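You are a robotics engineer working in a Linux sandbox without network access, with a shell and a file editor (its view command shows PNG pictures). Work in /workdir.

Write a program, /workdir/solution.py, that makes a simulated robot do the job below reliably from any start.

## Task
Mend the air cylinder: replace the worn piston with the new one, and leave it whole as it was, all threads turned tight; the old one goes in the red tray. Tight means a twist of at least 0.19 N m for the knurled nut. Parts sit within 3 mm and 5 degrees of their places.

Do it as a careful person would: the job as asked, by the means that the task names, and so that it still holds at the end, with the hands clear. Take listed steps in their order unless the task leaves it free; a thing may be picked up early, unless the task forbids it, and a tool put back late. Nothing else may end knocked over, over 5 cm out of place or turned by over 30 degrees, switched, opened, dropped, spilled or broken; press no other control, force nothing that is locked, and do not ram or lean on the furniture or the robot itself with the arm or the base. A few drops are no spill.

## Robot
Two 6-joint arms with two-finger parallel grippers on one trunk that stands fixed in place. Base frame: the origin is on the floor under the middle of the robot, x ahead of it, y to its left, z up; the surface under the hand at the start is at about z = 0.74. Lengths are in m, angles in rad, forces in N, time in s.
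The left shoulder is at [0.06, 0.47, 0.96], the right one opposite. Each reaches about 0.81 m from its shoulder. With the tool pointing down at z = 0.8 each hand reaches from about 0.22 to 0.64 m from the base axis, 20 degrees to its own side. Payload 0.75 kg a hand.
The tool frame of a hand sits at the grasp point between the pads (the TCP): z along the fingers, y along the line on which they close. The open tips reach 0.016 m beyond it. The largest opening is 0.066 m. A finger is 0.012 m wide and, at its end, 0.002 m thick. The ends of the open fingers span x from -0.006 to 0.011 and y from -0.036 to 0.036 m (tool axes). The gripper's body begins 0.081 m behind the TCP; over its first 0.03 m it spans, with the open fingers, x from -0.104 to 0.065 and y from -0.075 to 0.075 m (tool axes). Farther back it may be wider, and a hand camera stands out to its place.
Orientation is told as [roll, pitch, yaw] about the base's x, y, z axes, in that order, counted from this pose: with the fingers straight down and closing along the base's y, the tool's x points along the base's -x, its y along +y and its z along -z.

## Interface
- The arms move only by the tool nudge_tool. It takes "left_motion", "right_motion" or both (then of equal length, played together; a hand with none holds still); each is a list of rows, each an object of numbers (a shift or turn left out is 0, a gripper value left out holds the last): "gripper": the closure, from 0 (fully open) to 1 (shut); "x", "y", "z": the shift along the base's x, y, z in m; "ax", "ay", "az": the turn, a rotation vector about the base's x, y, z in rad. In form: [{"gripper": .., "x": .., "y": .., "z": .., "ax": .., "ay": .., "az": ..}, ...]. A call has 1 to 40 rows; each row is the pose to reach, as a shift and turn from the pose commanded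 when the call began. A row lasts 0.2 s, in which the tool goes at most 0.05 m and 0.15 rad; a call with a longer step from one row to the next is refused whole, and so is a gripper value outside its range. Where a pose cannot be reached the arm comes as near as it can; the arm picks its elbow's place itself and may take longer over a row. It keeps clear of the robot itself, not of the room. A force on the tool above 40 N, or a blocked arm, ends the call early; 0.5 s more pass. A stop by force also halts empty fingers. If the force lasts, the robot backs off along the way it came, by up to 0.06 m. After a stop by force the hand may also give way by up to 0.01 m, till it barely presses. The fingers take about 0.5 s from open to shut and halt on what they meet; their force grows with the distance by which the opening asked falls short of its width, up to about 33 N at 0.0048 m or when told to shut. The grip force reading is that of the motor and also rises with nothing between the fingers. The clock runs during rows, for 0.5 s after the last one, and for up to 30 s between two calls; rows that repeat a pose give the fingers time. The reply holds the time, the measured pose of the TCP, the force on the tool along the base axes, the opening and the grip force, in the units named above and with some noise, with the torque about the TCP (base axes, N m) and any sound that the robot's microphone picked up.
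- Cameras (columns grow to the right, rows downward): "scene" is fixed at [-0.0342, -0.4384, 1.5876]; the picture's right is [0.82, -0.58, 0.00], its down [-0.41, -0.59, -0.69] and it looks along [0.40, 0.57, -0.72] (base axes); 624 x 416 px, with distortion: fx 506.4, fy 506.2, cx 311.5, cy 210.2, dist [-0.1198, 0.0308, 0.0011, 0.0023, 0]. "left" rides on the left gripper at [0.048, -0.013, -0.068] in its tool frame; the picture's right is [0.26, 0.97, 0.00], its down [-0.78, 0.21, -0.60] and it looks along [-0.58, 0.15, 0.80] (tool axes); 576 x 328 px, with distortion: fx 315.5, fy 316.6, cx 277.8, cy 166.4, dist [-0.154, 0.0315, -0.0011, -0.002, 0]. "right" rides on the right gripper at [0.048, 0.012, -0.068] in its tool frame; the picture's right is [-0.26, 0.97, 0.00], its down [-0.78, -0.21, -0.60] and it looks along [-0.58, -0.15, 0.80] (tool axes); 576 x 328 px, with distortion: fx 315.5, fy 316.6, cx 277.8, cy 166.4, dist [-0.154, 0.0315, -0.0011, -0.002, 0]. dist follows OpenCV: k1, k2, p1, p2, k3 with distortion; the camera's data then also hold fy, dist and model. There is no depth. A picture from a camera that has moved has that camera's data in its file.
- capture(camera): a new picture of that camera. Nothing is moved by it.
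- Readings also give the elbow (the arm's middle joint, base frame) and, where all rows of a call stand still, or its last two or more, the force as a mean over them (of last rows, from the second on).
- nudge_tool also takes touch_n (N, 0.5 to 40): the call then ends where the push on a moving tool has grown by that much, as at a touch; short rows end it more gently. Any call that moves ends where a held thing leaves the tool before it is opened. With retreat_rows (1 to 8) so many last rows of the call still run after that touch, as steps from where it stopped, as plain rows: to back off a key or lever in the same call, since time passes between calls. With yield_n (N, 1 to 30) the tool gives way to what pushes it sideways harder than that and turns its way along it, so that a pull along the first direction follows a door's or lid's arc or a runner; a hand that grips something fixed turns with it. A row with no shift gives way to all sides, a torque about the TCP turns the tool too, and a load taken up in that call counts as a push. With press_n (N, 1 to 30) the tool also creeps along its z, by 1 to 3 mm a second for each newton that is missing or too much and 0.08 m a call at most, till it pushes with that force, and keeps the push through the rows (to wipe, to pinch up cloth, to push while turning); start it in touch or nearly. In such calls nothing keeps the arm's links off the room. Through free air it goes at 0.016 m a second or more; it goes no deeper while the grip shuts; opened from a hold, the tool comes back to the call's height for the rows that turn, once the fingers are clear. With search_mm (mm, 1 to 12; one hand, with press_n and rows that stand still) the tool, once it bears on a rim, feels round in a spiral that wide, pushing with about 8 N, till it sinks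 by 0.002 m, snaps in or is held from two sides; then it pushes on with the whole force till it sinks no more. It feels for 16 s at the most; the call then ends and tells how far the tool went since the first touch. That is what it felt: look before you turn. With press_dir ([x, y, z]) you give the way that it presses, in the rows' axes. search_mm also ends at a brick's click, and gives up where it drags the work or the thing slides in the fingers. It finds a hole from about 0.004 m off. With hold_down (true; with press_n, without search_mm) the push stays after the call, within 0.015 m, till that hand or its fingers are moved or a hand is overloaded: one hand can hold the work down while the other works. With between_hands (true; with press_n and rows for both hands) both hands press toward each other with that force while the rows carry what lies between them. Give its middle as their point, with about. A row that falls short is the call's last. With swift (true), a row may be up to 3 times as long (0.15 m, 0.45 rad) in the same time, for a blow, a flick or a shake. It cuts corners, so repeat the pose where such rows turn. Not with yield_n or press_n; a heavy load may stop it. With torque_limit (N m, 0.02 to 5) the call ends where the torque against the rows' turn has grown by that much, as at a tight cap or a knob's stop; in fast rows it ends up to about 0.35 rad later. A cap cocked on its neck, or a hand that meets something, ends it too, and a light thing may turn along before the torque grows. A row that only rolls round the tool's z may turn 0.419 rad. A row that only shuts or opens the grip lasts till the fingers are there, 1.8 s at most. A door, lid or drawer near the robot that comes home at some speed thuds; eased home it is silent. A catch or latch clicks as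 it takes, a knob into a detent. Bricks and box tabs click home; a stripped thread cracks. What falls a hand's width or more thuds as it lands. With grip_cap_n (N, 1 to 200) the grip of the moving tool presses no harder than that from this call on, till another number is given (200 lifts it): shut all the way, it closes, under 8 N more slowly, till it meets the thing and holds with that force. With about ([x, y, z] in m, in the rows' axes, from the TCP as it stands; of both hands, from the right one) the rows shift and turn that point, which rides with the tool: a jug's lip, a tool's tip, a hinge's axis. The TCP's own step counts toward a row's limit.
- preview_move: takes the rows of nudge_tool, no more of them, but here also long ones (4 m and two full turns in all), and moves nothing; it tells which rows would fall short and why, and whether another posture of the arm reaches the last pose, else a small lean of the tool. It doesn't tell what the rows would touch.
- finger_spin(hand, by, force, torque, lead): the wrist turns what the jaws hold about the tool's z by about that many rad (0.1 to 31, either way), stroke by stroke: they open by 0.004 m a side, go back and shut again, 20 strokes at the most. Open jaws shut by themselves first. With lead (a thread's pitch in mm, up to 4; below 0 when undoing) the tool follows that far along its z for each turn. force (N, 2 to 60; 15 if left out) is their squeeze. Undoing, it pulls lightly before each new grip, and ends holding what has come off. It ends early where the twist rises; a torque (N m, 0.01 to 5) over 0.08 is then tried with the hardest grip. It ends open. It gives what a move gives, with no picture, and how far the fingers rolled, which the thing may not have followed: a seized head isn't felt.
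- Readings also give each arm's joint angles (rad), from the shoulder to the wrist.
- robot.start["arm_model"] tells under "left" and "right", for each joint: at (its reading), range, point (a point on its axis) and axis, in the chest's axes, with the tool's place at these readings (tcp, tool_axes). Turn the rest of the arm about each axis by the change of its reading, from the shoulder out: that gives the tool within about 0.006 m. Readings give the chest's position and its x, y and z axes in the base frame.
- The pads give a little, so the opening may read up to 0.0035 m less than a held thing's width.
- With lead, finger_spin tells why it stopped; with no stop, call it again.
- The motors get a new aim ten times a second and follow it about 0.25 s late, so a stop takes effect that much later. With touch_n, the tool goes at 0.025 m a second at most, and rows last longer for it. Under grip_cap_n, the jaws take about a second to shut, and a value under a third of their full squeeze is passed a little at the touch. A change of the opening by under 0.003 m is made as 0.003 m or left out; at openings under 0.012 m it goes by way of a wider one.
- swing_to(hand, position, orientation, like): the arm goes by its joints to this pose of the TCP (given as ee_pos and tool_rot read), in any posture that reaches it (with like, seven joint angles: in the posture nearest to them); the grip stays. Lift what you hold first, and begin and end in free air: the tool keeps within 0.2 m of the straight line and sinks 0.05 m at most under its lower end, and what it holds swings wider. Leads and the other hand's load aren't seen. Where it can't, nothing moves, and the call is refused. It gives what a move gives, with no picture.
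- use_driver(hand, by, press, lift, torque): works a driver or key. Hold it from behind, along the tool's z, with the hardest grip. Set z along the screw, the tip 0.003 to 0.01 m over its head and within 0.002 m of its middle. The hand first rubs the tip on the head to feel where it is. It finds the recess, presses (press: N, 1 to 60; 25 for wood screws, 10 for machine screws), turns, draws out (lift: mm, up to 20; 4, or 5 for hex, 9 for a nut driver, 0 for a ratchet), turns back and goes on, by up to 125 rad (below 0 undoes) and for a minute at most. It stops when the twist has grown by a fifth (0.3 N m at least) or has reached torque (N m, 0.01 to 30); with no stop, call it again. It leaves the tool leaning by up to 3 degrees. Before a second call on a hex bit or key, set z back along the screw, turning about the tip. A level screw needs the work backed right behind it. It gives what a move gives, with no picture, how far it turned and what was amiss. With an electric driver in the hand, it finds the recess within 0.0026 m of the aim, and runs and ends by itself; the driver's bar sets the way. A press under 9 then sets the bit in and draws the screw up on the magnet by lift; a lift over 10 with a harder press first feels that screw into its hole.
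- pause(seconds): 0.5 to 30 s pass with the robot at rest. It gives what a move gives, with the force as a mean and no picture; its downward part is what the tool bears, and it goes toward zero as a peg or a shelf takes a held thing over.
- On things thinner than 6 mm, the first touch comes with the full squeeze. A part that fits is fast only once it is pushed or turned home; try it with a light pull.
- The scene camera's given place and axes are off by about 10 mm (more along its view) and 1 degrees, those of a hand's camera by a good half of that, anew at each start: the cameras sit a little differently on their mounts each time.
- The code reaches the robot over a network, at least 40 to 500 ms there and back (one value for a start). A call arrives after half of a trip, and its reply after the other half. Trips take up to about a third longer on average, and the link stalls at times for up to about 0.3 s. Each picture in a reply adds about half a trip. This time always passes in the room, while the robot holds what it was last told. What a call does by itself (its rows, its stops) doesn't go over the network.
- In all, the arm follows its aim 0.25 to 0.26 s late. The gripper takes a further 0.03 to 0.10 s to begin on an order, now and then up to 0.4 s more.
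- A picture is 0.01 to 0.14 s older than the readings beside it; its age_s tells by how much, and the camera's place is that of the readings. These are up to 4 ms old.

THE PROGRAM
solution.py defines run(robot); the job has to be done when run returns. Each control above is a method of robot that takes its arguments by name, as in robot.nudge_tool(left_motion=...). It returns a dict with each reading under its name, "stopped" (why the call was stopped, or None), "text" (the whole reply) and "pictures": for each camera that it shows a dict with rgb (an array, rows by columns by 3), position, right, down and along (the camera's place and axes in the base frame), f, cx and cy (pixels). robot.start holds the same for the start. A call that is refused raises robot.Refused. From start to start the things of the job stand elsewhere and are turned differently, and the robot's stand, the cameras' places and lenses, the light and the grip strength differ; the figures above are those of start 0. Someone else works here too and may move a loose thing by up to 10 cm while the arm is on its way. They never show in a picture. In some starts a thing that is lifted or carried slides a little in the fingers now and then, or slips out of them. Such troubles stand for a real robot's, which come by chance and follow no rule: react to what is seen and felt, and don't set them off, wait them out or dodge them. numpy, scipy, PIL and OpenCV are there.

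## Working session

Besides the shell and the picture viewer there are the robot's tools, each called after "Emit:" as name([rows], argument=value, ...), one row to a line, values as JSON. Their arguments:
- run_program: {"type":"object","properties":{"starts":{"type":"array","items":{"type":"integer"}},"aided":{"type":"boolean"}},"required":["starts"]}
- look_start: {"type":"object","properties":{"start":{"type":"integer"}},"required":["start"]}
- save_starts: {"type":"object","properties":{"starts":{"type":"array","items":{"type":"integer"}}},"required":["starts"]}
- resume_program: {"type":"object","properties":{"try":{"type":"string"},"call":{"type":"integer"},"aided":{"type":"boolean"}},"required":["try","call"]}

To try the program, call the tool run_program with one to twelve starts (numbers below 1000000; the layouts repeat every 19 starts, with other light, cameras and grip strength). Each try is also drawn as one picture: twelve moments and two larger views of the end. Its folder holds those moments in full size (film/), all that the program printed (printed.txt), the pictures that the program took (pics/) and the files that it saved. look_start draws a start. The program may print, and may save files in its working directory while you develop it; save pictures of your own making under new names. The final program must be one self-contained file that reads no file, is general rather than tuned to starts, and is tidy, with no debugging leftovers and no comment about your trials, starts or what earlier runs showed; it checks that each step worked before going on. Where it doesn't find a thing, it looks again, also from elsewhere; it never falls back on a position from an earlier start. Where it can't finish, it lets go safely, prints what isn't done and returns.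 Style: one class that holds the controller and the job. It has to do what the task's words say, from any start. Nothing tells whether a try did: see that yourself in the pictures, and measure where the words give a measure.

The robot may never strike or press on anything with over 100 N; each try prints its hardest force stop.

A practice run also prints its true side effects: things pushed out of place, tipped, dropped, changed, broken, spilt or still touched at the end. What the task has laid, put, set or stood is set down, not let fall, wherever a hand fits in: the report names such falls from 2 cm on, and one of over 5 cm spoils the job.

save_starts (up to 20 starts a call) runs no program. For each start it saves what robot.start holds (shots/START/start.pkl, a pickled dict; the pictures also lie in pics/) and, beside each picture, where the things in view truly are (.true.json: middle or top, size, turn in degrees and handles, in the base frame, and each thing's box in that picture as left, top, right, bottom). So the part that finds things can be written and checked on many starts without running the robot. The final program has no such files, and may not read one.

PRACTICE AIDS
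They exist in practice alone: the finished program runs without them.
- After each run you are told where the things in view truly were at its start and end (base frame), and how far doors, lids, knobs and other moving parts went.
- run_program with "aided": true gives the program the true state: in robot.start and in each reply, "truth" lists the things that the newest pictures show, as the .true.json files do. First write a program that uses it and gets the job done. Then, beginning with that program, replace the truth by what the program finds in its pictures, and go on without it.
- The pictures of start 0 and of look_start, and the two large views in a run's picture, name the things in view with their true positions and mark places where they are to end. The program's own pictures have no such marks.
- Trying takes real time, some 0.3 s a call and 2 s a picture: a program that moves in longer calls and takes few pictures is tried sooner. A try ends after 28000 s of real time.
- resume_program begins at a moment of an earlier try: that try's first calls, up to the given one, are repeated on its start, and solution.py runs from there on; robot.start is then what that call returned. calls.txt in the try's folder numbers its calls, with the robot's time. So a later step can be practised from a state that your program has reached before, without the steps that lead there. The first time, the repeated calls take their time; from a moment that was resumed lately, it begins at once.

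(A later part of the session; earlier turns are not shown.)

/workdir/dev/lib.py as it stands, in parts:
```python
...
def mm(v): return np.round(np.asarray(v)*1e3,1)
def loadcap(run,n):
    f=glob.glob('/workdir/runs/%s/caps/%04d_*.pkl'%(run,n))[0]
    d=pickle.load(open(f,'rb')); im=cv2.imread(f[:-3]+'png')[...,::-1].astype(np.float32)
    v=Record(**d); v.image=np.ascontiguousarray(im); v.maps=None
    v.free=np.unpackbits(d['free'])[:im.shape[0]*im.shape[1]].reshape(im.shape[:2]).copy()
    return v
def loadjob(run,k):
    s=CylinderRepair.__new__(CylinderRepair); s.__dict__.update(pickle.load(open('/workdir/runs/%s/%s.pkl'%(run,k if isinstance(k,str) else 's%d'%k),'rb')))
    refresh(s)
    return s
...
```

```bash
cd /workdir; sed -n 1,340p src/e_job.py
```

```text
    # ------------------------------------------------------------------------------ finding things

    def note_bench(self, view):
        self.bench |= is_bench(top_view(view, TABLE), self.cylinder[:3, 3])
        beside = self.bench & (np.abs(GRID[..., 1] - self.cylinder[1, 3]) < 0.2)
        if beside.any():
            self.bench_edge = np.percentile(GRID[beside][:, 0], 0.5)

    def sweep(self, middle, radius):
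        """Pictures of the bench round a point: from above it, from afar, then from all round."""
        for step in [np.zeros(3)] + [radius * heading(angle) for angle in np.arange(6) * np.pi / 3]:
            point = np.r_[np.clip((middle + step)[0], 0.28, 0.56), np.clip((middle + step)[1], -0.35, 0.35), TABLE]
            hand = min(HANDS, key=lambda hand: norm(point - self.shoulder(hand)))
            if any(arm.part for arm in self.arms.values()):
                break
            self.travel(hand, self.view_pose(hand, point, 0.28), FULL_OPENING)
            yield self.look(hand)
            if not step.any():
                yield from self.overview()

    def find_cylinder(self):
        """Find the cylinder in an overview, and confirm it from close by with both hands."""
        middle = (self.shoulder("left") + self.shoulder("right")) / 2 + (0.36, 0, 0)
        for view in chain(self.overview(), self.sweep(middle, 0.17)):
            places = scan_places(view, TABLE + HEAD_TOP, middle, 0.35)
            for yaws in ((0,), np.arange(1, 12) * np.pi / 12):
                poses = [frame(place, turn(yaw * UP)) for place in places for yaw in yaws]
                fit = fit_standing(view, self.cylinder_shapes(), poses, 22, [0.01, 0.01, 0.015, 0.03, 0.03, 0.1])
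                if fit.score > 0.6 and fit.count > 300:
                    self.cylinder = frame(np.r_[fit.place[:2, 3], TABLE + HEAD_TOP], turn(bearing(fit.place[:3, 0]) * UP))
                    for part in self.nuts + [self.head, self.worn]:
                        part.pose = self.cylinder @ part.seat
                    if all(self.calibrate_arm(hand) for hand in HANDS):
                        return
                    for arm in self.arms.values():
                        arm.sightings, arm.errors, arm.covariance = [], np.zeros(15), np.linalg.inv(arm.belief)
                    break
        raise RuntimeError("the cylinder is not to be found")

    def covers(self, part):
        return [(self.cylinder_shapes(), self.cylinder)] + self.loose_shapes(part)

    def plausibility(self, view, part, wrong=()):
        """A test of poses: could the part be there, away from its twins and the wrong points, and has it the colour for it?"""
        bench = bench_colour(view, self.cylinder[:3, 3])
        twins = [middle_of(other) for other in self.parts
                 if other.shapes is part.shapes and other is not part and other.pose is not None]

        def is_plausible(pose):
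            middle, outline = apply(pose, part.contact * UP), apply(pose, part.outline)
            away = middle - self.cylinder[:3, 3]
            if away[0] > 0.22 or abs(away[1]) > 0.38 or any(norm((middle - point)[:2]) < 0.012 for point in [*twins, *wrong]):
                return False
            if outline[:, 2].min() > TABLE + 0.04 and apart(pose, self.cylinder) > 0.065:
                return False
            return agrees(part, pose) or (has_tone(view, part, pose, bench)
                                          and gaps(outline, [(BODY + COVER * self.head.seated, self.cylinder)]).min() > -0.008)

        return is_plausible

    def fit_resting(self, view, part, points, stance, reach, allowed):
        """The best fit of a part that rests in this stance within reach, in pixels, of one of these points."""
        (tilt, leeway), spin = stance, bearing((self.cylinder if part.pose is None else part.pose)[:3, 0])
        yaws = np.arange(0, 2 * np.pi, 3 * part.swing / np.sin(tilt)) if tilt else part.yaws
        poses = [resting(part, point, turn((spin + yaw) * UP) @ turn((0, tilt, 0))) for point in points for yaw in yaws]
        spread = spread_about(frame(part.contact * UP, turn((0, -tilt, 0))), [0.006, 0.006, 0.001 + 0.04 * leeway, leeway, leeway, 0.2])
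        return fit_standing(view, part.shapes, poses, reach, spread, self.covers(part), allowed)

    def scan(self, view, part, wrong=(), stances=3):
        """The pose of a part that is somewhere in a view, on the bench or on the cylinder, or None."""
        middle, radius = (self.cylinder, 0.45) if part.pose is None else (part.pose, 0.3)
        points = [*scan_places(view, TABLE, middle[:3, 3], radius)]
        if part.dropped:
            points += [apply(self.cylinder, (x, y, part.ledge + part.foot)) for x, y in product((-0.033, 0, 0.033), repeat=2)]
        allowed = self.plausibility(view, part, wrong)
        for stance in part.stances[:stances]:
            fit = self.fit_resting(view, part, points, stance, 22, allowed)
            if fit.score > 0.62 and merit(fit) > part.proof:
                return fit.place
        return None

    def fit_near(self, view, part):
        """The pose of a part near its last known place, on the cylinder or on the bench, or None."""
        heights, fits = [TABLE], []
        if apart(part.pose, self.cylinder) < 0.09:
            for height in part.stops:
                fits.append(fit_standing(view, part.shapes[part.sunk:], [raised(self.cylinder @ part.seat, height)], 0,
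                                         [0.0007, 0.0007, 0.003, 0.015, 0.015, 0.02], self.covers(part)))
                fits[-1].score += 0.08
            heights.append(self.cylinder[2, 3] + part.ledge + part.foot)
        if max([fit.score for fit in fits], default=0) < 0.8:
            points, allowed = [np.r_[middle_of(part)[:2], height] for height in heights], self.plausibility(view, part)
            fits.append(max((self.fit_resting(view, part, points, stance, 50, allowed) for stance in part.stances), key=merit))
        fit = max(fits, key=lambda fit: fit.score * (fit.count > 25))
        return fit.place if fit.score > 0.6 and fit.count > 25 else None

    def look_pose(self, hand, part, lean):
        """A pose short of the grip on a part and clear of all else, from which the hand's camera sees all of it."""
        grasp, things = self.grasp_pose(hand, part, lean), self.obstacles(part)
        if not is_upright(part.pose) or abs(slant(inverse(grasp) @ part.pose) - lean) > 0.25:
            pose = grasp @ frame((0, 0, -0.045))
        else:
            pose = shifted(grasp, 0.05 * UP - part.contact * (0.2 + np.sin(tilt_of(grasp))) * heading(yaw_of(grasp)))
        pose = self.reachable(hand, pose)
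        while gaps(apply(pose, part.hand), things).min() < 0.003:
            pose = self.reachable(hand, raised(pose, 0.01))
        return pose

    def locate(self, part, plan):
        """Bring a hand above a part and fix the part's pose; returns the plan made for it there."""
        part.seated, first, wrong = False, part.pose, []
        views = self.sweep(part.pose[:3, 3], 0.12)
        for _ in range(12):
            trip = plan(part) if is_sound(part) else self.trip_to_look(part)
            self.travel(trip.hand, self.look_pose(trip.hand, part, min(trip.lean, MAX_LEAN)), part.span + 0.004)
            view = self.look(trip.hand)
            if apart(part.pose, self.cylinder) < 0.09:
                self.sight_cylinder(view)
            pose = self.fit_near(view, part)
            if pose is not None and agrees(part, pose):
                part.pose = pose
                return trip
            if pose is None:
                wrong += [middle_of(part)] * (part.pose is not first)
                pose = next((pose for view in chain([view], views) if (pose := self.scan(view, part, wrong)) is not None), None)
                if pose is None:
                    break
            part.pose = pose
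        part.pose = first
        raise RuntimeError("the %s is not to be found" % part.name)

    def blanked(self, view):
        """The view without the worn piston, whose colour is much like the bench's."""
        blank(view, apply(inverse(view.pose) @ self.worn.pose, 1.08 * self.worn.shapes[0].corners))
        return view

    def watch(self):
        """Note from afar whether the tray or the new piston has been moved."""
        views = self.overview()
        if self.on_bench(self.new):
            pose = self.scan(views[0], self.new, stances=1)
            self.new.pose = self.new.pose if pose is None else pose
        pose = fit_tray([self.blanked(view) for view in views], self.tray[:3, 3], self.tray)
        self.tray = self.tray if pose is None else pose

    def find_tray(self, views):
        """Fix the tray's pose from these views, or from more if they leave it in doubt."""
        middle = (self.cylinder if self.tray is None else self.tray)[:3, 3]
        for more in chain([[]], ([view] for view in self.sweep(middle, 0.2))):
            views = views + more
            pose = fit_tray([self.blanked(view) for view in views], middle, self.tray)
            if pose is not None:
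                self.tray = pose
                return
        raise RuntimeError("the red tray is not to be found")

    # ------------------------------------------------------------------------------ planning

    def obstacles(self, part):
        return self.covers(part) + [(TRAY, self.tray)]

    def height_on_seat(self, part, pose=None):
        """How far above its seat a part is, or infinity if it is not on that seat's axis."""
        seat, pose = self.cylinder @ part.seat, part.pose if pose is None else pose
        if pose is None or apart(pose, seat) > 0.003 or pose[2, 3] < seat[2, 3] - 0.005 or not is_upright(pose):
            return np.inf
        return pose[2, 3] - seat[2, 3]

    def home(self, part):
        """Where a part is to end."""
        return raised(self.tray, TRAY_FLOOR) if part is self.worn else self.cylinder @ part.seat

    def lean_at(self, hand, part, pose, lifting):
        """The least lean with which an arm takes a part from this pose, or only lowers it there."""
        lift, sway = 0.03, 0.0
        if self.height_on_seat(part, pose) < np.inf:
            pose, lift, sway, lifting = self.cylinder @ part.seat, part.draw, part.sway, True
        point = pose[:3, 3] + (part.tips + TIP) * UP
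        return max(self.least_lean(hand, point + lift * UP) + sway, self.least_lean(hand, point, part.weight * lifting), 0.0)

    def trip(self, part, start, end):
        """The arm and the lean that serve best to take a part from one pose to another."""
        trips = []
        for hand, arm in self.arms.items():
            lean = max(self.lean_at(hand, part, start, True), self.lean_at(hand, part, end, False))
            over_rod = max(heading(self.outward(hand, self.cylinder[:3, 3])) @ apply(frame(axes=self.cylinder[:3, :3]), part.seat[:3, 3]), 0)
            cost = lean * (1 + 30 * over_rod) + 0.1 * norm(start[:3, 3] - self.shoulder(hand)) + 0.015 * arm.parked + 0.05 * arm.setbacks
            cost += 0.5 * max(norm(end[:2, 3] - self.shoulder(hand)[:2]) - 0.56, 0)
            trips.append(Record(hand=hand, lean=lean, cost=cost, place=end, home=False))
        return min(trips, key=lambda trip: trip.cost)

    def trip_to_look(self, part):
        return self.trip(part, part.pose, part.pose)

    def trip_aside(self, part):
        """The trip to that free place which makes both it and the later trip home easiest."""
        options = []
        for place in self.free_places(part, self.cylinder)[::2]:
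            there, onward = self.trip(part, part.pose, place), self.trip(part, place, self.home(part))
            there.cost += onward.cost + 2 * max(onward.lean - MAX_LEAN, 0) + 0.3 * apart(place, self.cylinder) + self.exposure(place)
            there.onward = onward.lean
            options.append(there)
        if not options:
            raise RuntimeError("there is no free place for the %s" % part.name)
        return min(options, key=lambda trip: trip.cost)

    def trip_home(self, part):
        """The trip home or, where that takes too much lean, to a place from which it takes less."""
        direct = self.trip(part, part.pose, self.home(part))
        direct.home = True
        if direct.lean > MAX_LEAN:
            with suppress(RuntimeError):
                aside = self.trip_aside(part)
                if aside.onward < direct.lean - 0.1:
                    return aside
        return direct

    def exposure(self, place):
        """A cost for places so near the bench's edge that a part which falls there might roll off."""
        return 2 * max(self.bench_edge + 0.11 - place[0, 3], 0)

    def grasp_pose(self, hand, part, lean):
        """The tool's pose for gripping a part, clear of other things; after setbacks, another than the best."""
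        out, things, fitted = self.outward(hand, part.pose[:3, 3]), self.obstacles(part), self.height_on_seat(part) < np.inf
        if part is self.head:
            yaws = [self.outward(hand, self.cylinder[:3, 3]) + bearing(part.pose[:3, 0]) - bearing(self.cylinder[:3, 0])]
        else:
            yaws = [out] if fitted else out + SWINGS[np.abs(SWINGS) * lean < 0.25]
        poses = [self.reachable(hand, gripping(part, tool_pose(UP, yaw, lean)[:3, :3]), middle_of(part)) for yaw in yaws]
        poses.sort(key=lambda pose: round(crowding(part, pose, things) + 0.01 * (tilt_of(pose) - lean), 3))
        if fitted:
            return poses[0]
        options = (pose for pose in chain(poses * bool(is_upright(part.pose)), self.other_grasps(hand, part))
                   if gaps(apply(pose, part.hand[4:]), things).min() > 0.002 and self.can_reach(hand, pose))
        return [poses[0], *islice(options, 1 + self.arms[hand].setbacks // 2)][-1]

    def other_grasps(self, hand, part):
        """Grips from all sides on a fallen or cramped part: first those that have room and let it be stood up."""
        things, axis, options = self.obstacles(part), part.pose[:3, 2], []
        for yaw, lean, side in product(bearing(axis) + np.arange(16) * np.pi / 8, (0.06, 0.35, 0.62, 0.75), (1, -1)):
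            along = tool_pose(UP, yaw, lean)[:3, 2]
            across = side * np.cross(along, axis) / max(norm(np.cross(along, axis)), 1e-9)
            if abs(across[2]) < 0.36 and across.any():
                pose = gripping(part, np.c_[np.cross(across, along), across, along])
                held = slant(inverse(pose) @ part.pose)
                cost = crowding(part, pose, things) + crowding(part, pose @ frame((0, 0, -0.045)), things)
                cost += 0.02 * abs(held - np.clip(held, *part.leans)) + 0.02 * abs(across[2]) + 0.003 * lean
                options.append((cost + 0.001 * angle_between(pose, self.true_pose(hand)), pose))
        yield from (pose for _, pose in sorted(options, key=lambda option: option[0]))

    def carrying(self, hand, target, yaw=None):
        """The tool's pose that puts the held part at the target; a round part may be turned to suit the yaw."""
        arm = self.arms[hand]
        pose = target @ inverse(arm.grip)
        if arm.part is not self.head:
            yaw = self.outward(hand, target[:3, 3]) if yaw is None else yaw
            pose = turned_about(pose, target[:3, 3], (yaw - yaw_of(pose)) * UP)
        return self.reachable(hand, pose, apply(target, arm.part.foot * UP))

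    def placing(self, hand, place, yaw):
        """The tool's pose that rests the held part on a place: upright if the hand can lean so far, else on its side or top."""
        arm = self.arms[hand]
        wanted = wrap(slant(arm.grip) - np.array([0, 1, -1, 2]) * np.pi / 2)
        leans = wanted.clip(*arm.part.leans)
        lean = leans[np.abs(wanted - leans).clip(min=0.4).argmin()]
        return resting(arm.part, apply(place, arm.part.foot * UP), (tool_pose(UP, yaw, lean) @ arm.grip)[:3, :3]) @ inverse(arm.grip)

    def free_places(self, part, near):
        """Poses in which the part would stand on bare bench, clear of all else, the nearest to a pose first."""
        cells = GRID[::2, ::2] + TABLE * UP
        room = cv2.distanceTransform(self.bench.astype(np.uint8), cv2.DIST_L2, 5)[::2, ::2] * CELL
        free = (room > max(0.9 * part.radius, 0.03)) & (np.abs(cells[..., 1] - self.cylinder[1, 3]) < 0.36 - 0.9 * part.radius)
        cells = cells[free & (cells[..., 0] > 0.26 + part.radius / 2) & (cells[..., 0] < self.cylinder[0, 3] + 0.1)]
        things = self.obstacles(part) + [(shapes, pose) for shapes, pose in self.reserved if shapes is not part.shapes]
        cells = cells[gaps(cells + 0.008 * UP, things) > max(part.radius + 0.012, 0.04)] - part.foot * UP
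        return [frame(cell, self.cylinder[:3, :3]) for cell in cells[np.linalg.norm(cells - near[:3, 3], axis=1).argsort()]]

    # ------------------------------------------------------------------------------ handling

    def pick(self, hand, part, lean):
        """Grip a located part and lift it free."""
        arm, fitted = self.arms[hand], self.height_on_seat(part) < np.inf
        if fitted and part.name == "nut":
            self.unscrew(hand, part)
        else:
            grasp = self.grasp_pose(hand, part, lean)
            if not fitted and gaps(apply(grasp, part.hand), [(self.cylinder_shapes(), self.cylinder)]).min() < 0:
                raise RuntimeError("there is no room to grip the %s" % part.name)
            above = self.reachable(hand, raised(grasp, 0.03))
            if angle_between(above, self.true_pose(hand)) > 0.6:
                self.travel(hand, above)
            self.move(hand, above, grasp, speed=0.06, opening=part.span, learn=True)
            self.set_opening(hand, 0.0)
        if not self.holds(hand, part):
            raise RuntimeError("the fingers missed the %s" % part.name)
        grip = inverse(self.true_pose(hand)) @ part.pose
        arm.part, arm.load = part, part.weight
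        for other in self.arms.values():
            other.setbacks = 0
        arm.grip = shifted(grip, (0, -apply(grip, part.contact * UP)[1], 0))
        pose = self.true_pose(hand)
        nearer = max(self.moment(hand, pose, arm.load) - arm.strength - 0.02, 0) / 2
        if nearer and not fitted:
            self.move(hand, shifted(pose, -nearer * heading(self.outward(hand, pose[:3, 3]))), speed=0.03)
        lift = 0.03 if is_upright(part.pose) else 0.02 + part.contact
        self.rise(hand, max(part.draw - self.height_on_seat(part), lift), 0.04)
        self.measure_grip(hand)

    def measure_grip(self, hand):
        """See how the held part now lies in the fingers; returns the picture."""
        arm, view = self.arms[hand], self.look(hand)
        part, back = arm.part, inverse(self.mount(hand))
        contact = apply(arm.grip, part.contact * UP)
        spread = spread_about(inverse(arm.grip) @ frame(contact), [0.003, 0.0008, 0.003, 0.02, part.swing, 0.02])

        def edges_at(pose):
            return visible_edges(view, part.shapes, pose)

        guesses = [back @ turned_about(arm.grip, contact, (0, step * part.swing, 0)) for step in (0, -1, 1, -2, 2, -3, 3)]
        fits = [fit_edges(view, edges_at, guess, spread, (6, 4, 3, 2, 2)) for guess in guesses]
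        if max(fit.score for fit in fits) < 0.75:
            guesses = [back @ shifted(turned_about(arm.grip, contact, (0, angle, 0)), slide * UP)
                       for angle in np.arange(-0.9, 0.91, part.swing) for slide in (-0.004, 0, 0.004, 0.008)]
            fits += [fit_edges(view, edges_at, guess, spread) for guess in slide_edges(view, edges_at, guesses, 24, 6)]
        fit = max(fits, key=merit)
        if fit.score > 0.45:
            arm.grip = inverse(back) @ fit.pose
            part.pose = self.true_pose(hand) @ arm.grip
        return view

    def release(self, hand):
        """Hand the part's weight over, open the fingers and draw them off."""
        arm = self.arms[hand]
        part, arm.load = arm.part, 0.0
        if part.weight:
            self.move(hand, self.true_pose(hand))
        arm.part, part.dropped = None, False
        self.set_opening(hand, part.span)
        self.rise(hand, 0.05)
```

```bash
cd /workdir; sed -n 340,700p src/e_job.py
```

```text
        self.rise(hand, 0.05)

    def set_down(self, hand, place, yaw):
        def hovering(height):
            return self.reachable(hand, raised(self.placing(hand, place, yaw), height), place[:3, 3] + height * UP)

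        self.travel(hand, hovering(0.035))
        self.measure_grip(hand)
        self.move(hand, hovering(-0.002), speed=0.03)
        self.release(hand)

    def put_aside(self, hand, near):
        """Rest the held part on a free place near a pose; if it has to lie, then so that the next grip can right it."""
        self.watch()
        arm, best = self.arms[hand], (np.inf, None, None)
        things = self.obstacles(arm.part)
        for place, swing in product(self.free_places(arm.part, near), SWINGS):
            yaw, cost = self.outward(hand, place[:3, 3]) + swing, apart(place, near) + 0.02 * abs(swing) + self.exposure(place)
            if cost < best[0]:
                poses = [self.placing(hand, place, yaw)]
                rest = poses[0] @ arm.grip
                if not is_upright(rest):
                    poses.append(tool_pose(place[:3, 3] + TIP * UP, bearing(-rest[:3, 2]), arm.part.leans[1]))
                excess = max(max(self.stretch(hand, pose) for pose in poses) - STRETCH, 0)
                cost += 5 * excess
                if excess < 0.03 and cost < best[0]:
                    cost += 20 * sum(crowding(arm.part, pose, things) for pose in poses)
                    if cost < best[0] and self.can_reach(hand, *(self.reachable(hand, pose, place[:3, 3]) for pose in poses)):
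                        best = (cost, place, yaw)
        if best[1] is None:
            raise RuntimeError("there is no free place for the %s" % arm.part.name)
        self.set_down(hand, *best[1:])

    def let_go(self, hand):
        """Lower the held part onto whatever is under it, and release it."""
        arm = self.arms[hand]
        with suppress(RuntimeError):
            drop = heights_of(arm.part).min() - TABLE
            for _ in range(int(drop / 0.008) + 2):
                goal = raised(self.true_pose(hand), -0.008)
                self.move(hand, goal, speed=0.04)
                if self.true_pose(hand)[2, 3] > goal[2, 3] + 0.006:
                    break
        if arm.part:
            self.release(hand)

    def recover(self):
        """After a mishap, stand whatever the hands still hold on the bench and draw them off."""
        for hand, arm in self.arms.items():
            if arm.part:
                with suppress(RuntimeError):
                    over = self.cylinder[2, 3] + arm.part.seat[2, 3] + arm.part.draw - arm.part.pose[2, 3]
                    self.rise(hand, max(over, 0.01) if apart(arm.part.pose, self.cylinder) < 0.09 else 0.02, 0.04)
                    self.measure_grip(hand)
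                    self.put_aside(hand, arm.part.pose)
            with suppress(RuntimeError):
                if arm.part:
                    self.let_go(hand)
                elif not arm.parked:
                    arm.setbacks += 1
                    self.anchor(hand)
                    self.set_opening(hand, max(self.opening(hand) + 0.008, STROKE_OPENING))
                    self.rise(hand, 0.05)

    def persist(self, attempt, aim):
        """Repeat an attempt, recovering from mishaps, till it tells that it has succeeded."""
        trouble = "it did not work to " + aim
        for _ in range(TRIES):
            try:
                if attempt():
                    return
            except RuntimeError as mishap:
                trouble = mishap
                self.recover()
        raise RuntimeError(trouble)

    def bring(self, part, plan, arrived, put_home=None):
        """Take a part to where it belongs, as often as it takes for it to be seen there."""
        def attempt():
            there = is_sound(part) and arrived()
            trip = self.locate(part, self.trip_to_look if there else plan)
            if is_sound(part) and arrived():
                return True
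            if not there:
                self.pick(trip.hand, part, trip.lean)
                if trip.home and abs(slant(self.arms[trip.hand].grip) - trip.lean) < 0.3:
                    put_home(trip.hand, part)
                else:
                    self.put_aside(trip.hand, part.pose if trip.home else trip.place)
            return False

        self.persist(attempt, "move the " + part.name)

    def align(self, hand, height):
        """Hold the part upright this far above its seat, after a fresh look at both."""
        part = self.arms[hand].part
        self.sight_cylinder(self.measure_grip(hand))
        if tilt_of(self.carrying(hand, raised(self.cylinder @ part.seat, height)) @ self.arms[hand].grip) > 0.1:
            raise RuntimeError("the %s has tilted in the fingers" % part.name)
        self.move(hand, self.carrying(hand, raised(self.cylinder @ part.seat, height)), speed=0.04)

    def pass_rim(self, hand, rim, depth, wiggle):
        """Lower the held part past a rim that it may catch on, this far above its seat; feel round if it does."""
        part = self.arms[hand].part
        target = raised(self.cylinder @ part.seat, rim - depth)
        for attempt in range(3):
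            if attempt:
                self.move(hand, self.carrying(hand, raised(target, depth + 0.008)), speed=0.04)
                self.align(hand, rim + 0.004)
            self.move(hand, self.carrying(hand, target), speed=0.02)
            for size in (0.0, 0.5 * wiggle, wiggle):
                if size:
                    circle_round = [target @ frame(size * heading(angle), turn(12 * size * np.sin(1.5 * angle) * UP))
                                    for angle in np.linspace(0, 4 * np.pi, 25)]
                    self.follow(hand, [self.carrying(hand, pose) for pose in circle_round + [target]])
                if part.pose[2, 3] < target[2, 3] + depth - 0.0035:
                    return
        raise RuntimeError("the %s does not go in" % part.name)

    # ------------------------------------------------------------------------------ the nuts

    def nut_height(self, nut):
        return float(np.clip(nut.pose[2, 3] - self.cylinder[2, 3], 0, THREAD))

    def embrace(self, hand, nut):
        """Centre the open fingers on a nut that sits on its stud, leaving the wrist wound as it is."""
        nut.pose = raised(self.cylinder @ nut.seat, self.nut_height(nut))
        lean = self.lean_at(hand, nut, nut.pose, True)
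        goal = gripping(nut, tool_pose(UP, self.outward(hand, nut.pose[:3, 3]), lean)[:3, :3], aside=0.0)
        goal = raised(goal, max(0.005 + 0.008 * lean - self.nut_height(nut), 0))
        goal = goal @ frame(axes=turn((self.arms[hand].angles[5] - self.solve(hand, goal)[5]) * UP))
        for _ in range(3):
            miss = self.true_pose(hand)[:3, 3] - goal[:3, 3]
            if norm(miss[:2]) < 0.002 and abs(miss[2]) < 0.0028:
                return
            self.move(hand, goal, speed=0.04)

    def stroke(self, hand, nut, start, end, push=0.0, **options):
        """Wind the wrist back to start above a nut, where the piston rod is not in the way, then grip and roll to end."""
        self.rise(hand, 0.014, opening=STROKE_OPENING)
        if not self.roll(hand, start):
            raise RuntimeError("the %s wrist was held up" % hand)
        self.embrace(hand, nut)
        self.roll(hand, end, opening=0.0, rise=0.6 * LEAD * (start - end) - push, **options)
        if not self.holds(hand, nut):
            raise RuntimeError("the fingers came off a nut")
        nut.pose = raised(nut.pose, LEAD * (start - self.arms[hand].angles[5]))

    def unscrew(self, hand, nut):
        """Turn a nut till a light pull lifts it; it ends gripped."""
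        for _ in range(12):
            self.stroke(hand, nut, SWEEP, -SWEEP)
            if self.nut_height(nut) > THREAD - 0.0003:
                before = self.true_pose(hand)
                self.rise(hand, 0.015, 0.04)
                lifted = self.true_pose(hand)[2, 3] - before[2, 3]
                if lifted > 0.0065 and self.reading[hand + "_ft_force"][2] > -10:
                    nut.pose = raised(self.cylinder @ nut.seat, THREAD + lifted)
                    return
                self.move(hand, before, speed=0.04)
        raise RuntimeError("a nut does not come off")

    def run_on(self, hand, nut):
        """Set the held nut on its stud and run it down to just above the head."""
        arm, seat = self.arms[hand], self.cylinder @ nut.seat
        self.travel(hand, self.carrying(hand, raised(seat, STUD_TOP + 0.018)))
        self.align(hand, STUD_TOP + 0.006)
        self.pass_rim(hand, STUD_TOP, STUD_TOP - THREAD + 0.001, 0.002)
        arm.part, nut.pose = None, raised(seat, THREAD)
        for count in range(8):
            half = min((self.nut_height(nut) - 0.0005) / LEAD / 2, SWEEP)
            if half > 0.3:
                self.stroke(hand, nut, -half, half, push=0.004 * (count == 0), torque_limit=0.2)
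        self.rise(hand, 0.05, opening=STROKE_OPENING)

    def twist(self, hand):
        """The twist that the wrist exerts, from its motor and from how far it lags behind its command."""
        arm = self.arms[hand]
        return ((arm.command[5] - arm.sag[5] - arm.angles[5]) * STIFFNESS[5] + self.reading[hand + "_ft_torque"][2]) / 2

    def tighten(self, nut, twist):
        """Turn a nut till it resists with this twist, or till the grip slips at one that is enough; notes how far it gave."""
        self.fit(nut, self.run_on)
        hand = self.trip_to_look(nut).hand
        arm, nut.gave = self.arms[hand], 0.0
        for _ in range(8):
            self.stroke(hand, nut, -1.0, -1.0)
            felt = [0.0]
            while arm.command[5] < 1.0:
                step = 0.08 if felt[-1] > 0.08 or nut.gave < 0.2 else 0.2
                self.roll(hand, arm.command[5] + step)
                nut.gave += step
                felt.append(self.twist(hand))
                if felt[-1] >= twist or (max(felt) > ENOUGH and np.argmax(felt) < len(felt) - 3):
                    self.roll(hand, arm.angles[5])
                    self.rise(hand, 0.05, opening=STROKE_OPENING)
                    return True
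        raise RuntimeError("a nut does not get tight")

    # ------------------------------------------------------------------------------ the job

    def survey(self):
        for hand in HANDS:
            self.anchor(hand)
            for _ in range(3):
                if self.calibrate_camera(hand):
                    break
                self.roll(hand, self.arms[hand].angles[5] + 0.4, opening=FULL_OPENING)
            self.park(hand)
        self.find_cylinder()
        for hand in HANDS:
            self.park(hand)
        views = self.overview()
        for view in views:
            fit = fit_standing(view, self.cylinder_shapes(), [self.cylinder], 30, [0.02, 0.02, 0.012, 0.015, 0.015, 0.03])
            if fit.score > 0.55 and fit.count > 200:
                self.corrections[view.camera] = self.cylinder @ inverse(fit.place)
                view.pose = self.corrections[view.camera] @ view.pose
                self.note_bench(view)
        self.find_tray(views)
        for view in chain(views, self.sweep(self.cylinder[:3, 3], 0.2)):
            self.new.pose = self.scan(view, self.new, stances=1)
            if self.new.pose is not None:
                break
        else:
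            raise RuntimeError("the new piston is not to be found")
        for part, plan in ((self.worn, self.trip_home), (self.new, self.trip_home), (self.head, self.trip_aside)):
            with suppress(RuntimeError):
                self.reserved.append((part.shapes, plan(part).place))

    def on_bench(self, part):
        return heights_of(part).min() < TABLE + 0.008

    def take_off(self, part):
        self.bring(part, self.trip_aside, lambda: self.on_bench(part))

    def remove_nuts(self):
        left = list(self.nuts)
        while left:
            left.sort(key=lambda nut: self.arms[self.trip_to_look(nut).hand].parked)
            self.take_off(left.pop(0))

    def remove_head(self):
        self.take_off(self.head)
        self.reserved = []

    def in_tray(self):
        if not self.on_bench(self.worn):
            return False
        self.find_tray(self.overview())
        return (np.abs(apply(inverse(self.tray), self.worn.pose[:3, 3])[:2]) < TRAY_SIZE[:2] / 2 - 0.03).all()

    def lay_in_tray(self, hand, part):
        for _ in range(4):
            tray = self.tray
            self.travel(hand, self.carrying(hand, raised(tray, TRAY_SIZE[2] + 0.03)))
            self.find_tray([self.measure_grip(hand)] + self.overview())
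            if apart(tray, self.tray) < 0.012:
                break
        if tilt_of(self.carrying(hand, self.tray) @ self.arms[hand].grip) > 0.2:
            raise RuntimeError("the tray is out of the %s arm's reach" % hand)
        self.set_down(hand, self.home(part), self.outward(hand, self.tray[:3, 3]))

    def remove_piston(self):
        self.bring(self.worn, self.trip_home, self.in_tray, self.lay_in_tray)

    def lower_piston(self, hand, part):
        seat, rim = self.cylinder @ part.seat, MOUTH_TOP - BORE_FLOOR
        self.travel(hand, self.carrying(hand, raised(seat, part.draw)))
        self.align(hand, rim + 0.014)
        self.align(hand, rim + 0.006)
        self.pass_rim(hand, rim, 0.012, 0.005)
        self.pass_rim(hand, 0.008, 0.011, 0.003)
        self.release(hand)

    def lower_head(self, hand, part):
        self.travel(hand, self.carrying(hand, raised(self.cylinder, part.draw + 0.005)))
        self.align(hand, ROD_TOP - part.foot + 0.006)
        self.pass_rim(hand, ROD_TOP - part.foot, 0.012, 0.004)
        self.align(hand, STUD_TOP - part.foot + 0.006)
        self.pass_rim(hand, STUD_TOP - part.foot, 0.01, 0.004)
        self.pass_rim(hand, 0.007, 0.01, 0.002)
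        self.release(hand)

    def fit(self, part, place):
        self.bring(part, self.trip_home, lambda: self.height_on_seat(part) < 0.003, place)

    def fit_piston(self):
        self.fit(self.new, self.lower_piston)

    def fit_head(self):
        self.fit(self.head, self.lower_head)
        self.head.seated = True

    def fit_nuts(self):
        for nut in self.nuts:
            self.fit(nut, self.run_on)

    def tighten_nuts(self):
        """Crosswise: all snug, then round after round till none gives any more."""
        for twist in (SNUG, TIGHT, TIGHT, TIGHT):
            for nut in self.nuts:
                self.persist(lambda: self.tighten(nut, twist), "tighten a nut")
            if twist == TIGHT and max(nut.gave for nut in self.nuts[:3]) < 0.35:
                return

    def steps(self):
        return [("finding the parts", self.survey), ("taking off the nuts", self.remove_nuts),
                ("lifting off the head", self.remove_head), ("putting the worn piston in the tray", self.remove_piston),
                ("fitting the new piston", self.fit_piston), ("fitting the head", self.fit_head),
                ("running on the nuts", self.fit_nuts), ("tightening the nuts", self.tighten_nuts)]

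    def run(self):
        steps = self.steps()
        try:
            while steps:
                steps[0][1]()
                steps.pop(0)
            print("The cylinder is mended.")
        except RuntimeError as trouble:
            print("Stopped because %s. Not done: %s." % (trouble, ", ".join(name for name, _ in steps)))
            self.recover()
        for hand in HANDS:
            with suppress(RuntimeError):
                self.park(hand)


def run(robot):
    CylinderRepair(robot).run()
```

```bash
cd /workdir; cat dev/hooks.py dev/lib.py dev/full.py dev/build.sh dev/ed.py dev/mont.py
```

```text
import sys, pickle, time, os, traceback, copy
np.set_printoptions(precision=4,suppress=True,linewidth=220)
_LOG=open('dev.log','w',buffering=1)
def log(*a): print(*a,file=_LOG)
def mm(v): return np.round(np.asarray(v)*1e3,1)
def overlay(view,items,name,sc=2):
    im=cv2.resize((255*(view.image.clip(0,255)/255.)**.75).astype(np.uint8),None,fx=sc,fy=sc,interpolation=cv2.INTER_CUBIC)
    for (shapes,pose),col in zip(items,((0,255,0),(255,0,255),(0,255,255),(255,255,0))*3):
        e=visible_edges(view,shapes,pose,[i for i in items if i[0] is not shapes])
        for p in project(view,apply(pose,e[:,:3])): cv2.circle(im,tuple(np.round((p+.5)*sc-.5).astype(int).tolist()),1,col,-1)
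    cv2.imwrite(name,im[...,::-1])
_fs=fit_standing; _fe=fit_edges; _ft=fit_tray; FITS=[]; EFITS=[]
def fit_standing(*a,**k):
    f=_fs(*a,**k); FITS.append((round(f.score,2),f.count)); return f
def fit_edges(*a,**k):
    f=_fe(*a,**k); EFITS.append(f); return f
TN={'nut':'knurled nut','head':'cylinder head'}
def refresh(s):
    for p in s.parts:
        fresh=make_part(p.name,{'nut':NUT,'head':HEAD,'worn piston':WORN_PISTON}.get(p.name,PISTON),p.seat[:3,3])
        vars(p).update({k:v for k,v in vars(fresh).items() if k not in('pose','seated','dropped') or not hasattr(p,k)})
    s.reserved=[((HEAD if len(q)>2 else PISTON)['shapes'],p) for q,p in s.reserved]
    if s.cylinder is not None: s.bench_edge=np.percentile(GRID[s.bench&(np.abs(GRID[...,1]-s.cylinder[1,3])<.2)][:,0],.5)
    for a in s.arms.values(): a.setbacks=getattr(a,'setbacks',0)
    for a in s.arms.values(): a.limits[0,2]=STRAIGHT_ELBOW
class Abort(Exception): pass
class Dev(CylinderRepair):
    n=0; truth=None; shift=None; depth=0
    def call(self,name,**k):
        try: rep=super().call(name,**k)
        except RuntimeError as e: self.n+=1; log('!! REFUSED',name,e); raise
        self.n+=1
        if self.reading['clock']>self.maxclock: log('!! ABORT clock'); raise Abort()
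        if rep.get('truth'): self.truth=rep['truth']
        extra=[l for l in rep['text'].split('\n') if not l.startswith(('clock','left_','right_','chest','left joints','right joints','taken','stops so far'))]
        if extra: log('!! #%d t=%s'%(self.n,rep.get('clock')),name,'|',' / '.join(extra)[:230])
        return rep
    def look(self,camera):
        v=super().look(camera); v.n=self.n
        d={k:x for k,x in vars(v).items() if k not in('image','maps')}
        os.makedirs('caps',exist_ok=True); cv2.imwrite('caps/%04d_%s.png'%(self.n,camera),v.image.round().clip(0,255).astype(np.uint8)[...,::-1])
        d['free']=np.packbits(d['free']); d['truth']=self.truth; d['cyl']=self.cylinder
        d['parts']=[(p.pose,p.seated) for p in self.parts]; d['grips']={h:(a.grip if a.part else None) for h,a in self.arms.items()}
        if camera in HANDS: d['tool']=self.true_pose(camera); d['opening']=self.opening(camera)
        pickle.dump(d,open('caps/%04d_%s.pkl'%(self.n,camera),'wb'))
        return v
    def show(self,h,tag='',ref=None):
        a=self.arms[h]; P=self.true_pose(h); r=self.reading
        ref=np.zeros(3) if ref is None else ref
        log('  #%d'%self.n,h[0],tag,'pos',*mm(P[:3,3]-ref),'| tilt %.2f'%tilt_of(P),'q7 %.2f'%a.angles[5],'| lag',*mm(a.command-self.holding_command(h,a.angles)).round().astype(int),'| F',*r[h+'_ft_force'],'Mz',r[h+'_ft_torque'][2],'| open',r[h+'_opening'],r[h+'_finger_force'])
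    def vs(self,part,pose=None):
        pose=part.pose if pose is None else pose
        if not self.truth or self.cylinder is None: return ''
        if self.shift is None:
            t=[t for t in self.truth if t['name']=='cylinder head' and 'centre' in t]
            if not t: return ''
            self.shift=np.r_[np.array(t[0]['centre'][:2])-self.cylinder[:2,3],0]
        c=apply(pose,(0,0,{'nut':.0085,'head':.001}.get(part.name,.0625)))+self.shift
        t=[t for t in self.truth if t['name']==TN.get(part.name,part.name) and 'centre' in t]
        if not t: return 'truth ?'
        t=min(t,key=lambda t:norm(t['centre']-c)); return 'err %s tilt %.1f/%s'%(mm(c-t['centre']),np.degrees(np.arccos(np.clip(pose[2,2],-1,1))),t['tilt'])
    def rel(self,pose): return None if pose is None else mm(pose[:3,3]-self.cylinder[:3,3])
    def calibrate_camera(self,h):
        EFITS.clear(); r=super().calibrate_camera(h); log('cam',h,round(max(f.score for f in EFITS),2)); return r
    def sight_cylinder(self,view,search=False):
        EFITS.clear(); e=inverse(view.pose)@self.cylinder; r=super().sight_cylinder(view,search)
        f=max(EFITS+[no_fit(e)],key=merit); log('  #%d'%self.n,'sight',view.camera,r,'%.2f'%f.score,f.count,*mm(offset_of(inverse(e)@f.pose))); return r
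    def fit_near(self,view,part):
        FITS.clear(); p=super().fit_near(view,part); log(' #%d'%self.n,'near',part.name,FITS,self.rel(p),self.vs(part,p) if p is not None else 'NONE '+self.vs(part)); return p
    def scan(self,view,part,wrong=(),stances=3):
        FITS.clear(); p=super().scan(view,part,wrong,stances); log(' #%d'%self.n,'scan',view.camera,part.name,FITS,self.rel(p),self.vs(part,p) if p is not None else ''); return p
    def find_tray(self,views):
        super().find_tray(views); log(' #%d'%self.n,'tray',self.rel(self.tray),round(np.degrees(bearing(self.tray[:3,0]))),[(np.round(np.array(t['centre'])-self.cylinder[:3,3]-self.shift,3),t['yaw']) for t in self.truth or [] if t['name']=='red tray' and 'centre' in t and self.shift is not None][:1])
    def locate(self,part,plan):
        t=super().locate(part,plan); log(' #%d'%self.n,'located',part.name,t.hand,'lean %.2f'%t.lean,'home' if t.home else self.rel(t.place)); self.dump('l%d'%self.n); return t
    def measure_grip(self,h):
        EFITS.clear(); a=self.arms[h]; g=a.grip; v=super().measure_grip(h); f=max(EFITS,key=merit)
        log('  #%d'%self.n,'grip',a.part.name,'%.2f'%f.score,f.count,len(EFITS),'contact',mm(apply(a.grip,a.part.contact*UP)),'axis',a.grip[:2,2].round(3),'at',self.rel(a.part.pose),self.vs(a.part),'F',self.reading[h+'_ft_force']); return v
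    def stroke(self,h,nut,s,e,**o):
        try: super().stroke(h,nut,s,e,**o)
        finally: self.show(h,'stroke %.1f h=%.1f'%(e,self.nut_height(nut)*1e3),apply(self.cylinder,nut.seat[:3,3]))
    def rise(self,h,height,speed=0.08,**o):
        P=self.true_pose(h); super().rise(h,height,speed,**o)
        if speed<0.05: self.show(h,'rise %.3f'%height,P[:3,3])
    def twist(self,h):
        t=super().twist(h)
        if self.__dict__.get('tn')!=self.n: self.tn=self.n; self.tw.append('%.2f:%.2f/%.2f'%(self.arms[h].angles[5],t,self.reading[h+'_ft_torque'][2]))
        return t
    def tighten(self,nut,tw):
        self.tw=[]
        try: r=super().tighten(nut,tw); log(' tightened',[n is nut for n in self.nuts].index(True),tw,round(nut.gave,2)); return r
        finally: log('   ',*self.tw)
    inrim=False
    def follow(self,h,poses,**o):
        super().follow(h,poses,**o)
        if self.inrim: p=self.arms[h].part; self.show(h,'rim %d part %s'%(len(poses),mm(p.pose[:3,3]-(self.cylinder@p.seat)[:3,3])),poses[-1][:3,3])
    def pass_rim(self,h,rim,depth,w):
        self.inrim=True; log('  pass_rim',rim,depth)
        try: super().pass_rim(h,rim,depth,w)
        finally: self.inrim=False
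    def set_down(self,h,target,yaw=None):
        log(' #%d set_down'%self.n,self.arms[h].part.name,self.rel(target)); super().set_down(h,target,yaw)
    def release(self,h):
        p=self.arms[h].part; self.show(h,'release z=%s'%(str(mm(heights_of(p).min()-TABLE))+' tip %.2f'%np.arccos(np.clip(p.pose[2,2],-1,1)))); super().release(h)
    recs=0; maxrecs=9; maxclock=2500
    def recover(self):
        self.recs+=1
        if self.recs>self.maxrecs: log('!! ABORT',sys.exc_info()[1]); raise Abort()
        e=sys.exc_info(); log('!! RECOVER',e[1],'|',' '.join(f.name for f in traceback.extract_tb(e[2]))); super().recover()
    def steps(self):
        def wrap_(k,name,f):
            def g():
                log('== #%d t=%s %s cpu %.0f'%(self.n,self.reading['clock'],name,time.process_time())); self.step=k; self.dump('s%d'%k); f()
            return name,g
        return [wrap_(k,n,f) for k,(n,f) in enumerate(super().steps())][self.first:self.last]
    first=0; last=99
    def dump(self,name):
        d={k:v for k,v in self.__dict__.items() if k not in('robot','reading')}
        pickle.dump(d,open(name+'.pkl','wb'))
    @classmethod
    def load(cls,robot,path):
        s=cls.__new__(cls); s.__dict__.update(pickle.load(open(path,'rb'))); s.robot=robot; s.reading=robot.start
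        refresh(s)
        s.first=s.step
        return s
import pickle,glob,sys,time
exec(''.join(open(f).read() for f in sorted(glob.glob('/workdir/src/*.py'))))
np.set_printoptions(precision=4,suppress=True,linewidth=220)
def mm(v): return np.round(np.asarray(v)*1e3,1)
def loadcap(run,n):
    f=glob.glob('/workdir/runs/%s/caps/%04d_*.pkl'%(run,n))[0]
    d=pickle.load(open(f,'rb')); im=cv2.imread(f[:-3]+'png')[...,::-1].astype(np.float32)
    v=Record(**d); v.image=np.ascontiguousarray(im); v.maps=None
    v.free=np.unpackbits(d['free'])[:im.shape[0]*im.shape[1]].reshape(im.shape[:2]).copy()
    return v
def loadjob(run,k):
    s=CylinderRepair.__new__(CylinderRepair); s.__dict__.update(pickle.load(open('/workdir/runs/%s/%s.pkl'%(run,k if isinstance(k,str) else 's%d'%k),'rb')))
    refresh(s)
    return s
def overlay(view,items,name=None,sc=2):
    im=cv2.resize((255*(view.image.clip(0,255)/255.)**.75).astype(np.uint8),None,fx=sc,fy=sc,interpolation=cv2.INTER_CUBIC)
    for (shapes,pose),col in zip(items,((0,255,0),(255,0,255),(0,255,255),(255,255,0))*3):
        e=visible_edges(view,shapes,pose,[i for i in items if i[0] is not shapes])
        for p in project(view,apply(pose,e[:,:3])): cv2.circle(im,tuple(np.round((p+.5)*sc-.5).astype(int).tolist()),1,col,-1)
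    if name: cv2.imwrite(name,im[...,::-1])
    return im
def grid(ims,cols,name):
    h=max(i.shape[0] for i in ims); w=max(i.shape[1] for i in ims)
    out=np.zeros((h*((len(ims)+cols-1)//cols),w*cols,3),np.uint8)
    for k,i in enumerate(ims): out[k//cols*h:k//cols*h+i.shape[0],k%cols*w:k%cols*w+i.shape[1]]=i
    cv2.imwrite(name,out[...,::-1])
def refresh(s):
    for p in s.parts:
        fresh=make_part(p.name,{'nut':NUT,'head':HEAD,'worn piston':WORN_PISTON}.get(p.name,PISTON),p.seat[:3,3])
        vars(p).update({k:v for k,v in vars(fresh).items() if k not in('pose','seated','dropped') or not hasattr(p,k)})
    s.reserved=[((HEAD if len(q)>2 else PISTON)['shapes'],p) for q,p in s.reserved]
    if s.cylinder is not None: s.bench_edge=np.percentile(GRID[s.bench&(np.abs(GRID[...,1]-s.cylinder[1,3])<.2)][:,0],.5)
    for a in s.arms.values(): a.setbacks=getattr(a,'setbacks',0)
    for a in s.arms.values(): a.limits[0,2]=STRAIGHT_ELBOW
def run(robot):
    j=Dev(robot); j.truth=robot.start.get('truth')
    with suppress(Abort): j.run()
    log('END',j.n,j.reading['clock'])
#!/bin/bash
cd /workdir; cat src/*.py dev/hooks.py "$@" > solution.py; python3 -m py_compile solution.py
def sub(p,old,new):
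    s=open(p).read(); assert s.count(old)>=1,(p,old); open(p,'w').write(s.replace(old,new))
def cut(p,a,b,new):
    s=open(p).read(); i=s.index(a); k=s.index(b,i+1); open(p,'w').write(s[:i]+new+s[k:])
A,B,C,D,J,H=['/workdir/'+f for f in ('src/a_geom.py','src/b_vision.py','src/c_parts.py','src/d_ctrl.py','src/e_job.py','dev/hooks.py')]
import sys,glob
from PIL import Image,ImageDraw
def mont(files,out,cols=3,scale=1.0,rot=False):
    ims=[Image.open(f).convert('RGB') for f in files]
    w=int(max(i.width for i in ims)*scale);h=int(max(i.height for i in ims)*scale)
    W=Image.new('RGB',(w*cols,h*((len(ims)+cols-1)//cols)))
    for j,(im,f) in enumerate(zip(ims,files)):
        if rot: im=im.rotate(180)
        im=im.resize((int(im.width*scale),int(im.height*scale)),Image.LANCZOS)
        ImageDraw.Draw(im).text((3,3),f.split('/')[-1],fill=(255,255,0))
        W.paste(im,((j%cols)*w,(j//cols)*h))
    W.save(out)
if __name__=='__main__':
    a=sys.argv
    mont(a[4:],a[1],int(a[2]),abs(float(a[3])),float(a[3])<0)
```

```bash
cd /workdir; cat > dev/t5.py <<'EOF'
exec(open('/workdir/dev/lib.py').read())
import solution_probe if False else None
EOF
cat > dev/t5.py <<'EOF'
exec(open('/workdir/dev/lib.py').read())
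_fs=fit_standing; FITS=[]
def fit_standing(*a,**k):
    f=_fs(*a,**k); FITS.append((round(f.score,2),f.count)); return f
def setup(run,n,k):
    s=loadjob(run,k); v=loadcap(run,n)
    for p,(pose,seated) in zip(s.parts,v.parts): p.pose,p.seated=pose,seated
    if v.camera=='scene': v.pose=s.corrections['scene']@v.pose
    return s,v
def truthof(s,v,name):
    return [(mm(np.array(t['centre'])-s.shift-s.cylinder[:3,3]).round().tolist(),t['tilt']) for t in (v.truth or []) if t['name']==name and 'centre' in t]
EOF
grep -n "^ #\|^!!\|^==" runs/027_start10/dev.log | sed -n 1,400p | awk -F: '$0~/#(19[0-9]|2[0-9][0-9]|3[01][0-9]) /' | cut -c1-220 | head -70; ls runs/027_start10/*.pkl
```

```text
69: #192 scan scene new piston [(0.91, 220)] [-103.7  162.1  -98.1] err [-0.5 -0.9  0.4] tilt 0.2/0
70: #192 set_down nut [-128.9   59.8  -98. ]
72:!! #198 t=454.9 nudge_tool | stopped in row 6 (right hand): the held thing left the tool; the commanded pose is now the measured one
74: #207 near nut [(0.13, 8), (0.27, 21), (0.1, 8), (0.2, 15)] None NONE err [ 0.4 35.8 12.3] tilt 0.4/90
75: #207 scan right nut [(0.47, 34), (0.62, 40)] None 
76: #211 scan right nut [(0.58, 34), (0.51, 39)] None 
77: #213 scan scene nut [(0.53, 27), (0.97, 31)] [-130.7   96.   -85.8] err [ 6.5 68.8  0.2] tilt 90.0/90
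78: #217 near nut [(0.17, 11), (0.28, 22), (0.12, 8), (0.38, 28)] None NONE err [ 6.5 68.8  0.2] tilt 90.0/90
79: #217 scan right nut [(0.51, 18), (0.69, 43)] [-185.    70.7  -85.8] err [-52.3  53.3   0.2] tilt 90.0/90
80: #222 near nut [(0.19, 12), (0.55, 42), (0.15, 10), (0.19, 11)] None NONE err [-52.3  53.3   0.2] tilt 90.0/90
81: #222 scan right nut [(0.3, 22), (0.58, 45)] None 
82: #222 scan left nut [(0.57, 27), (0.5, 30)] None 
83: #227 scan right nut [(0.46, 28), (0.41, 21)] None 
84: #234 scan left nut [(0.5, 12), (0.76, 45)] [-131.9  168.6  -85.8] err [-11.4 143.6   0.2] tilt 90.3/90
85:!! #237 t=569.1 nudge_tool | left hand out of reach, approached as far as the arm can: row 33 (row 33: the arm would meet the robot's body; short by 0.006 m and 0.0 rad)
86: #238 near nut [(0.39, 17), (0.37, 18), (0.36, 13), (0.55, 27)] None NONE err [-11.4 143.6   0.2] tilt 90.3/90
87: #238 scan left nut [(0.48, 36), (0.5, 10)] None 
88: #243 scan left nut [(0.44, 25), (0.49, 35)] None 
89: #250 scan right nut [(0.56, 33), (0.58, 41)] None 
90: #253 scan right nut [(0.54, 31), (0.0, 0)] None 
91: #256 scan right nut [(0.53, 31), (0.88, 66)] [-138.    28.1  -85.8] err [-1.   0.5  0.2] tilt 90.1/90
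92: #260 near nut [(0.41, 25), (0.74, 55), (0.39, 32), (0.51, 32)] [-137.2   27.5  -85.6] err [-0.1 -0.1  0.4] tilt 89.9/90
93: #260 located nut right lean 0.00 [-138.    28.1  -85.8]
96: #266 scan scene new piston [(0.91, 219)] [-103.7  162.1  -98.1] err [-0.4 -0.8  0.4] tilt 0.3/0
97: #266 set_down nut [-128.9   59.8  -98. ]
100:!! #278 t=669.9 nudge_tool | right hand out of reach, approached as far as the arm can: row 34 (row 34: the arm would meet the robot's body; short by 0.017 m and 0.0 rad)
101: #279 near nut [(0.44, 12), (0.85, 34), (0.35, 22), (0.64, 27)] [-120.5   66.8  -85.5] err [-0.8 -0.5  0.5] tilt 90.0/90
102: #279 located nut right lean 0.00 [-118.7   66.2  -85. ]
104:!! #285 t=681.8 nudge_tool | right hand out of reach, approached as far as the arm can: row 4 (row 4: the arm would meet the robot's body; short by 0.013 m and 0.0 rad)
105: #286 near nut [(0.31, 19), (0.84, 47), (0.27, 21), (0.51, 28)] [-118.1   65.8  -85.4] err [ 0.6 -0.5  0.6] tilt 90.0/90
106: #286 located nut right lean 0.00 [-120.5   66.8  -85.5]
109: #292 scan scene new piston [(0.91, 220)] [-103.9  162.   -98.3] err [-0.4 -0.9  0.2] tilt 0.4/0
110: #292 set_down nut [-128.9   59.8  -98. ]
111:!! #296 t=726.1 nudge_tool | right hand out of reach, approached as far as the arm can: row 15 (row 15: the arm would meet the robot's body; short by 0.02 m and 0.0 rad)
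113:!! #298 t=728.4 nudge_tool | right hand out of reach, approached as far as the arm can: row 7 (row 7: the arm would meet the robot's body; short by 0.005 m and 0.0 rad)
117: #307 near nut [(0.26, 6), (0.55, 42), (0.3, 11), (0.35, 8)] None NONE err [ 5.7 54.9 63. ] tilt 11.9/90
118: #307 scan right nut [(0.77, 48)] [-166.6   92.7  -98.3] err [ 0.4 -1.2  0.2] tilt 0.2/180
119: #311 near nut [(0.6, 37), (0.49, 38), (0.7, 59), (0.48, 30)] [-166.7   94.4  -80.5] err [0.3 0.4 1. ] tilt 179.9/180
120:!! #314 t=763.0 nudge_tool | right hand out of reach, approached as far as the arm can: row 22 (row 22: the arm would meet the robot's body; short by 0.019 m and 0.0 rad)
121: #315 near nut [(0.56, 34), (0.47, 37), (0.73, 61), (0.48, 33)] [-166.4   93.9  -81.4] err [ 0.6 -0.1  0.1] tilt 180.0/180
122: #315 located nut right lean 0.00 [-166.7   94.4  -80.5]
123:!! #316 t=767.0 nudge_tool | right hand out of reach, approached as far as the arm can: row 8 (row 8: the arm would meet the robot's body; short by 0.017 m and 0.017 rad)
runs/027_start10/l104.pkl
runs/027_start10/l153.pkl
runs/027_start10/l157.pkl
runs/027_start10/l260.pkl
runs/027_start10/l279.pkl
runs/027_start10/l286.pkl
runs/027_start10/l315.pkl
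runs/027_start10/l322.pkl
runs/027_start10/l329.pkl
runs/027_start10/l336.pkl
runs/027_start10/l343.pkl
runs/027_start10/l350.pkl
runs/027_start10/l359.pkl
runs/027_start10/l366.pkl
runs/027_start10/l51.pkl
runs/027_start10/l99.pkl
runs/027_start10/s0.pkl
runs/027_start10/s1.pkl
```

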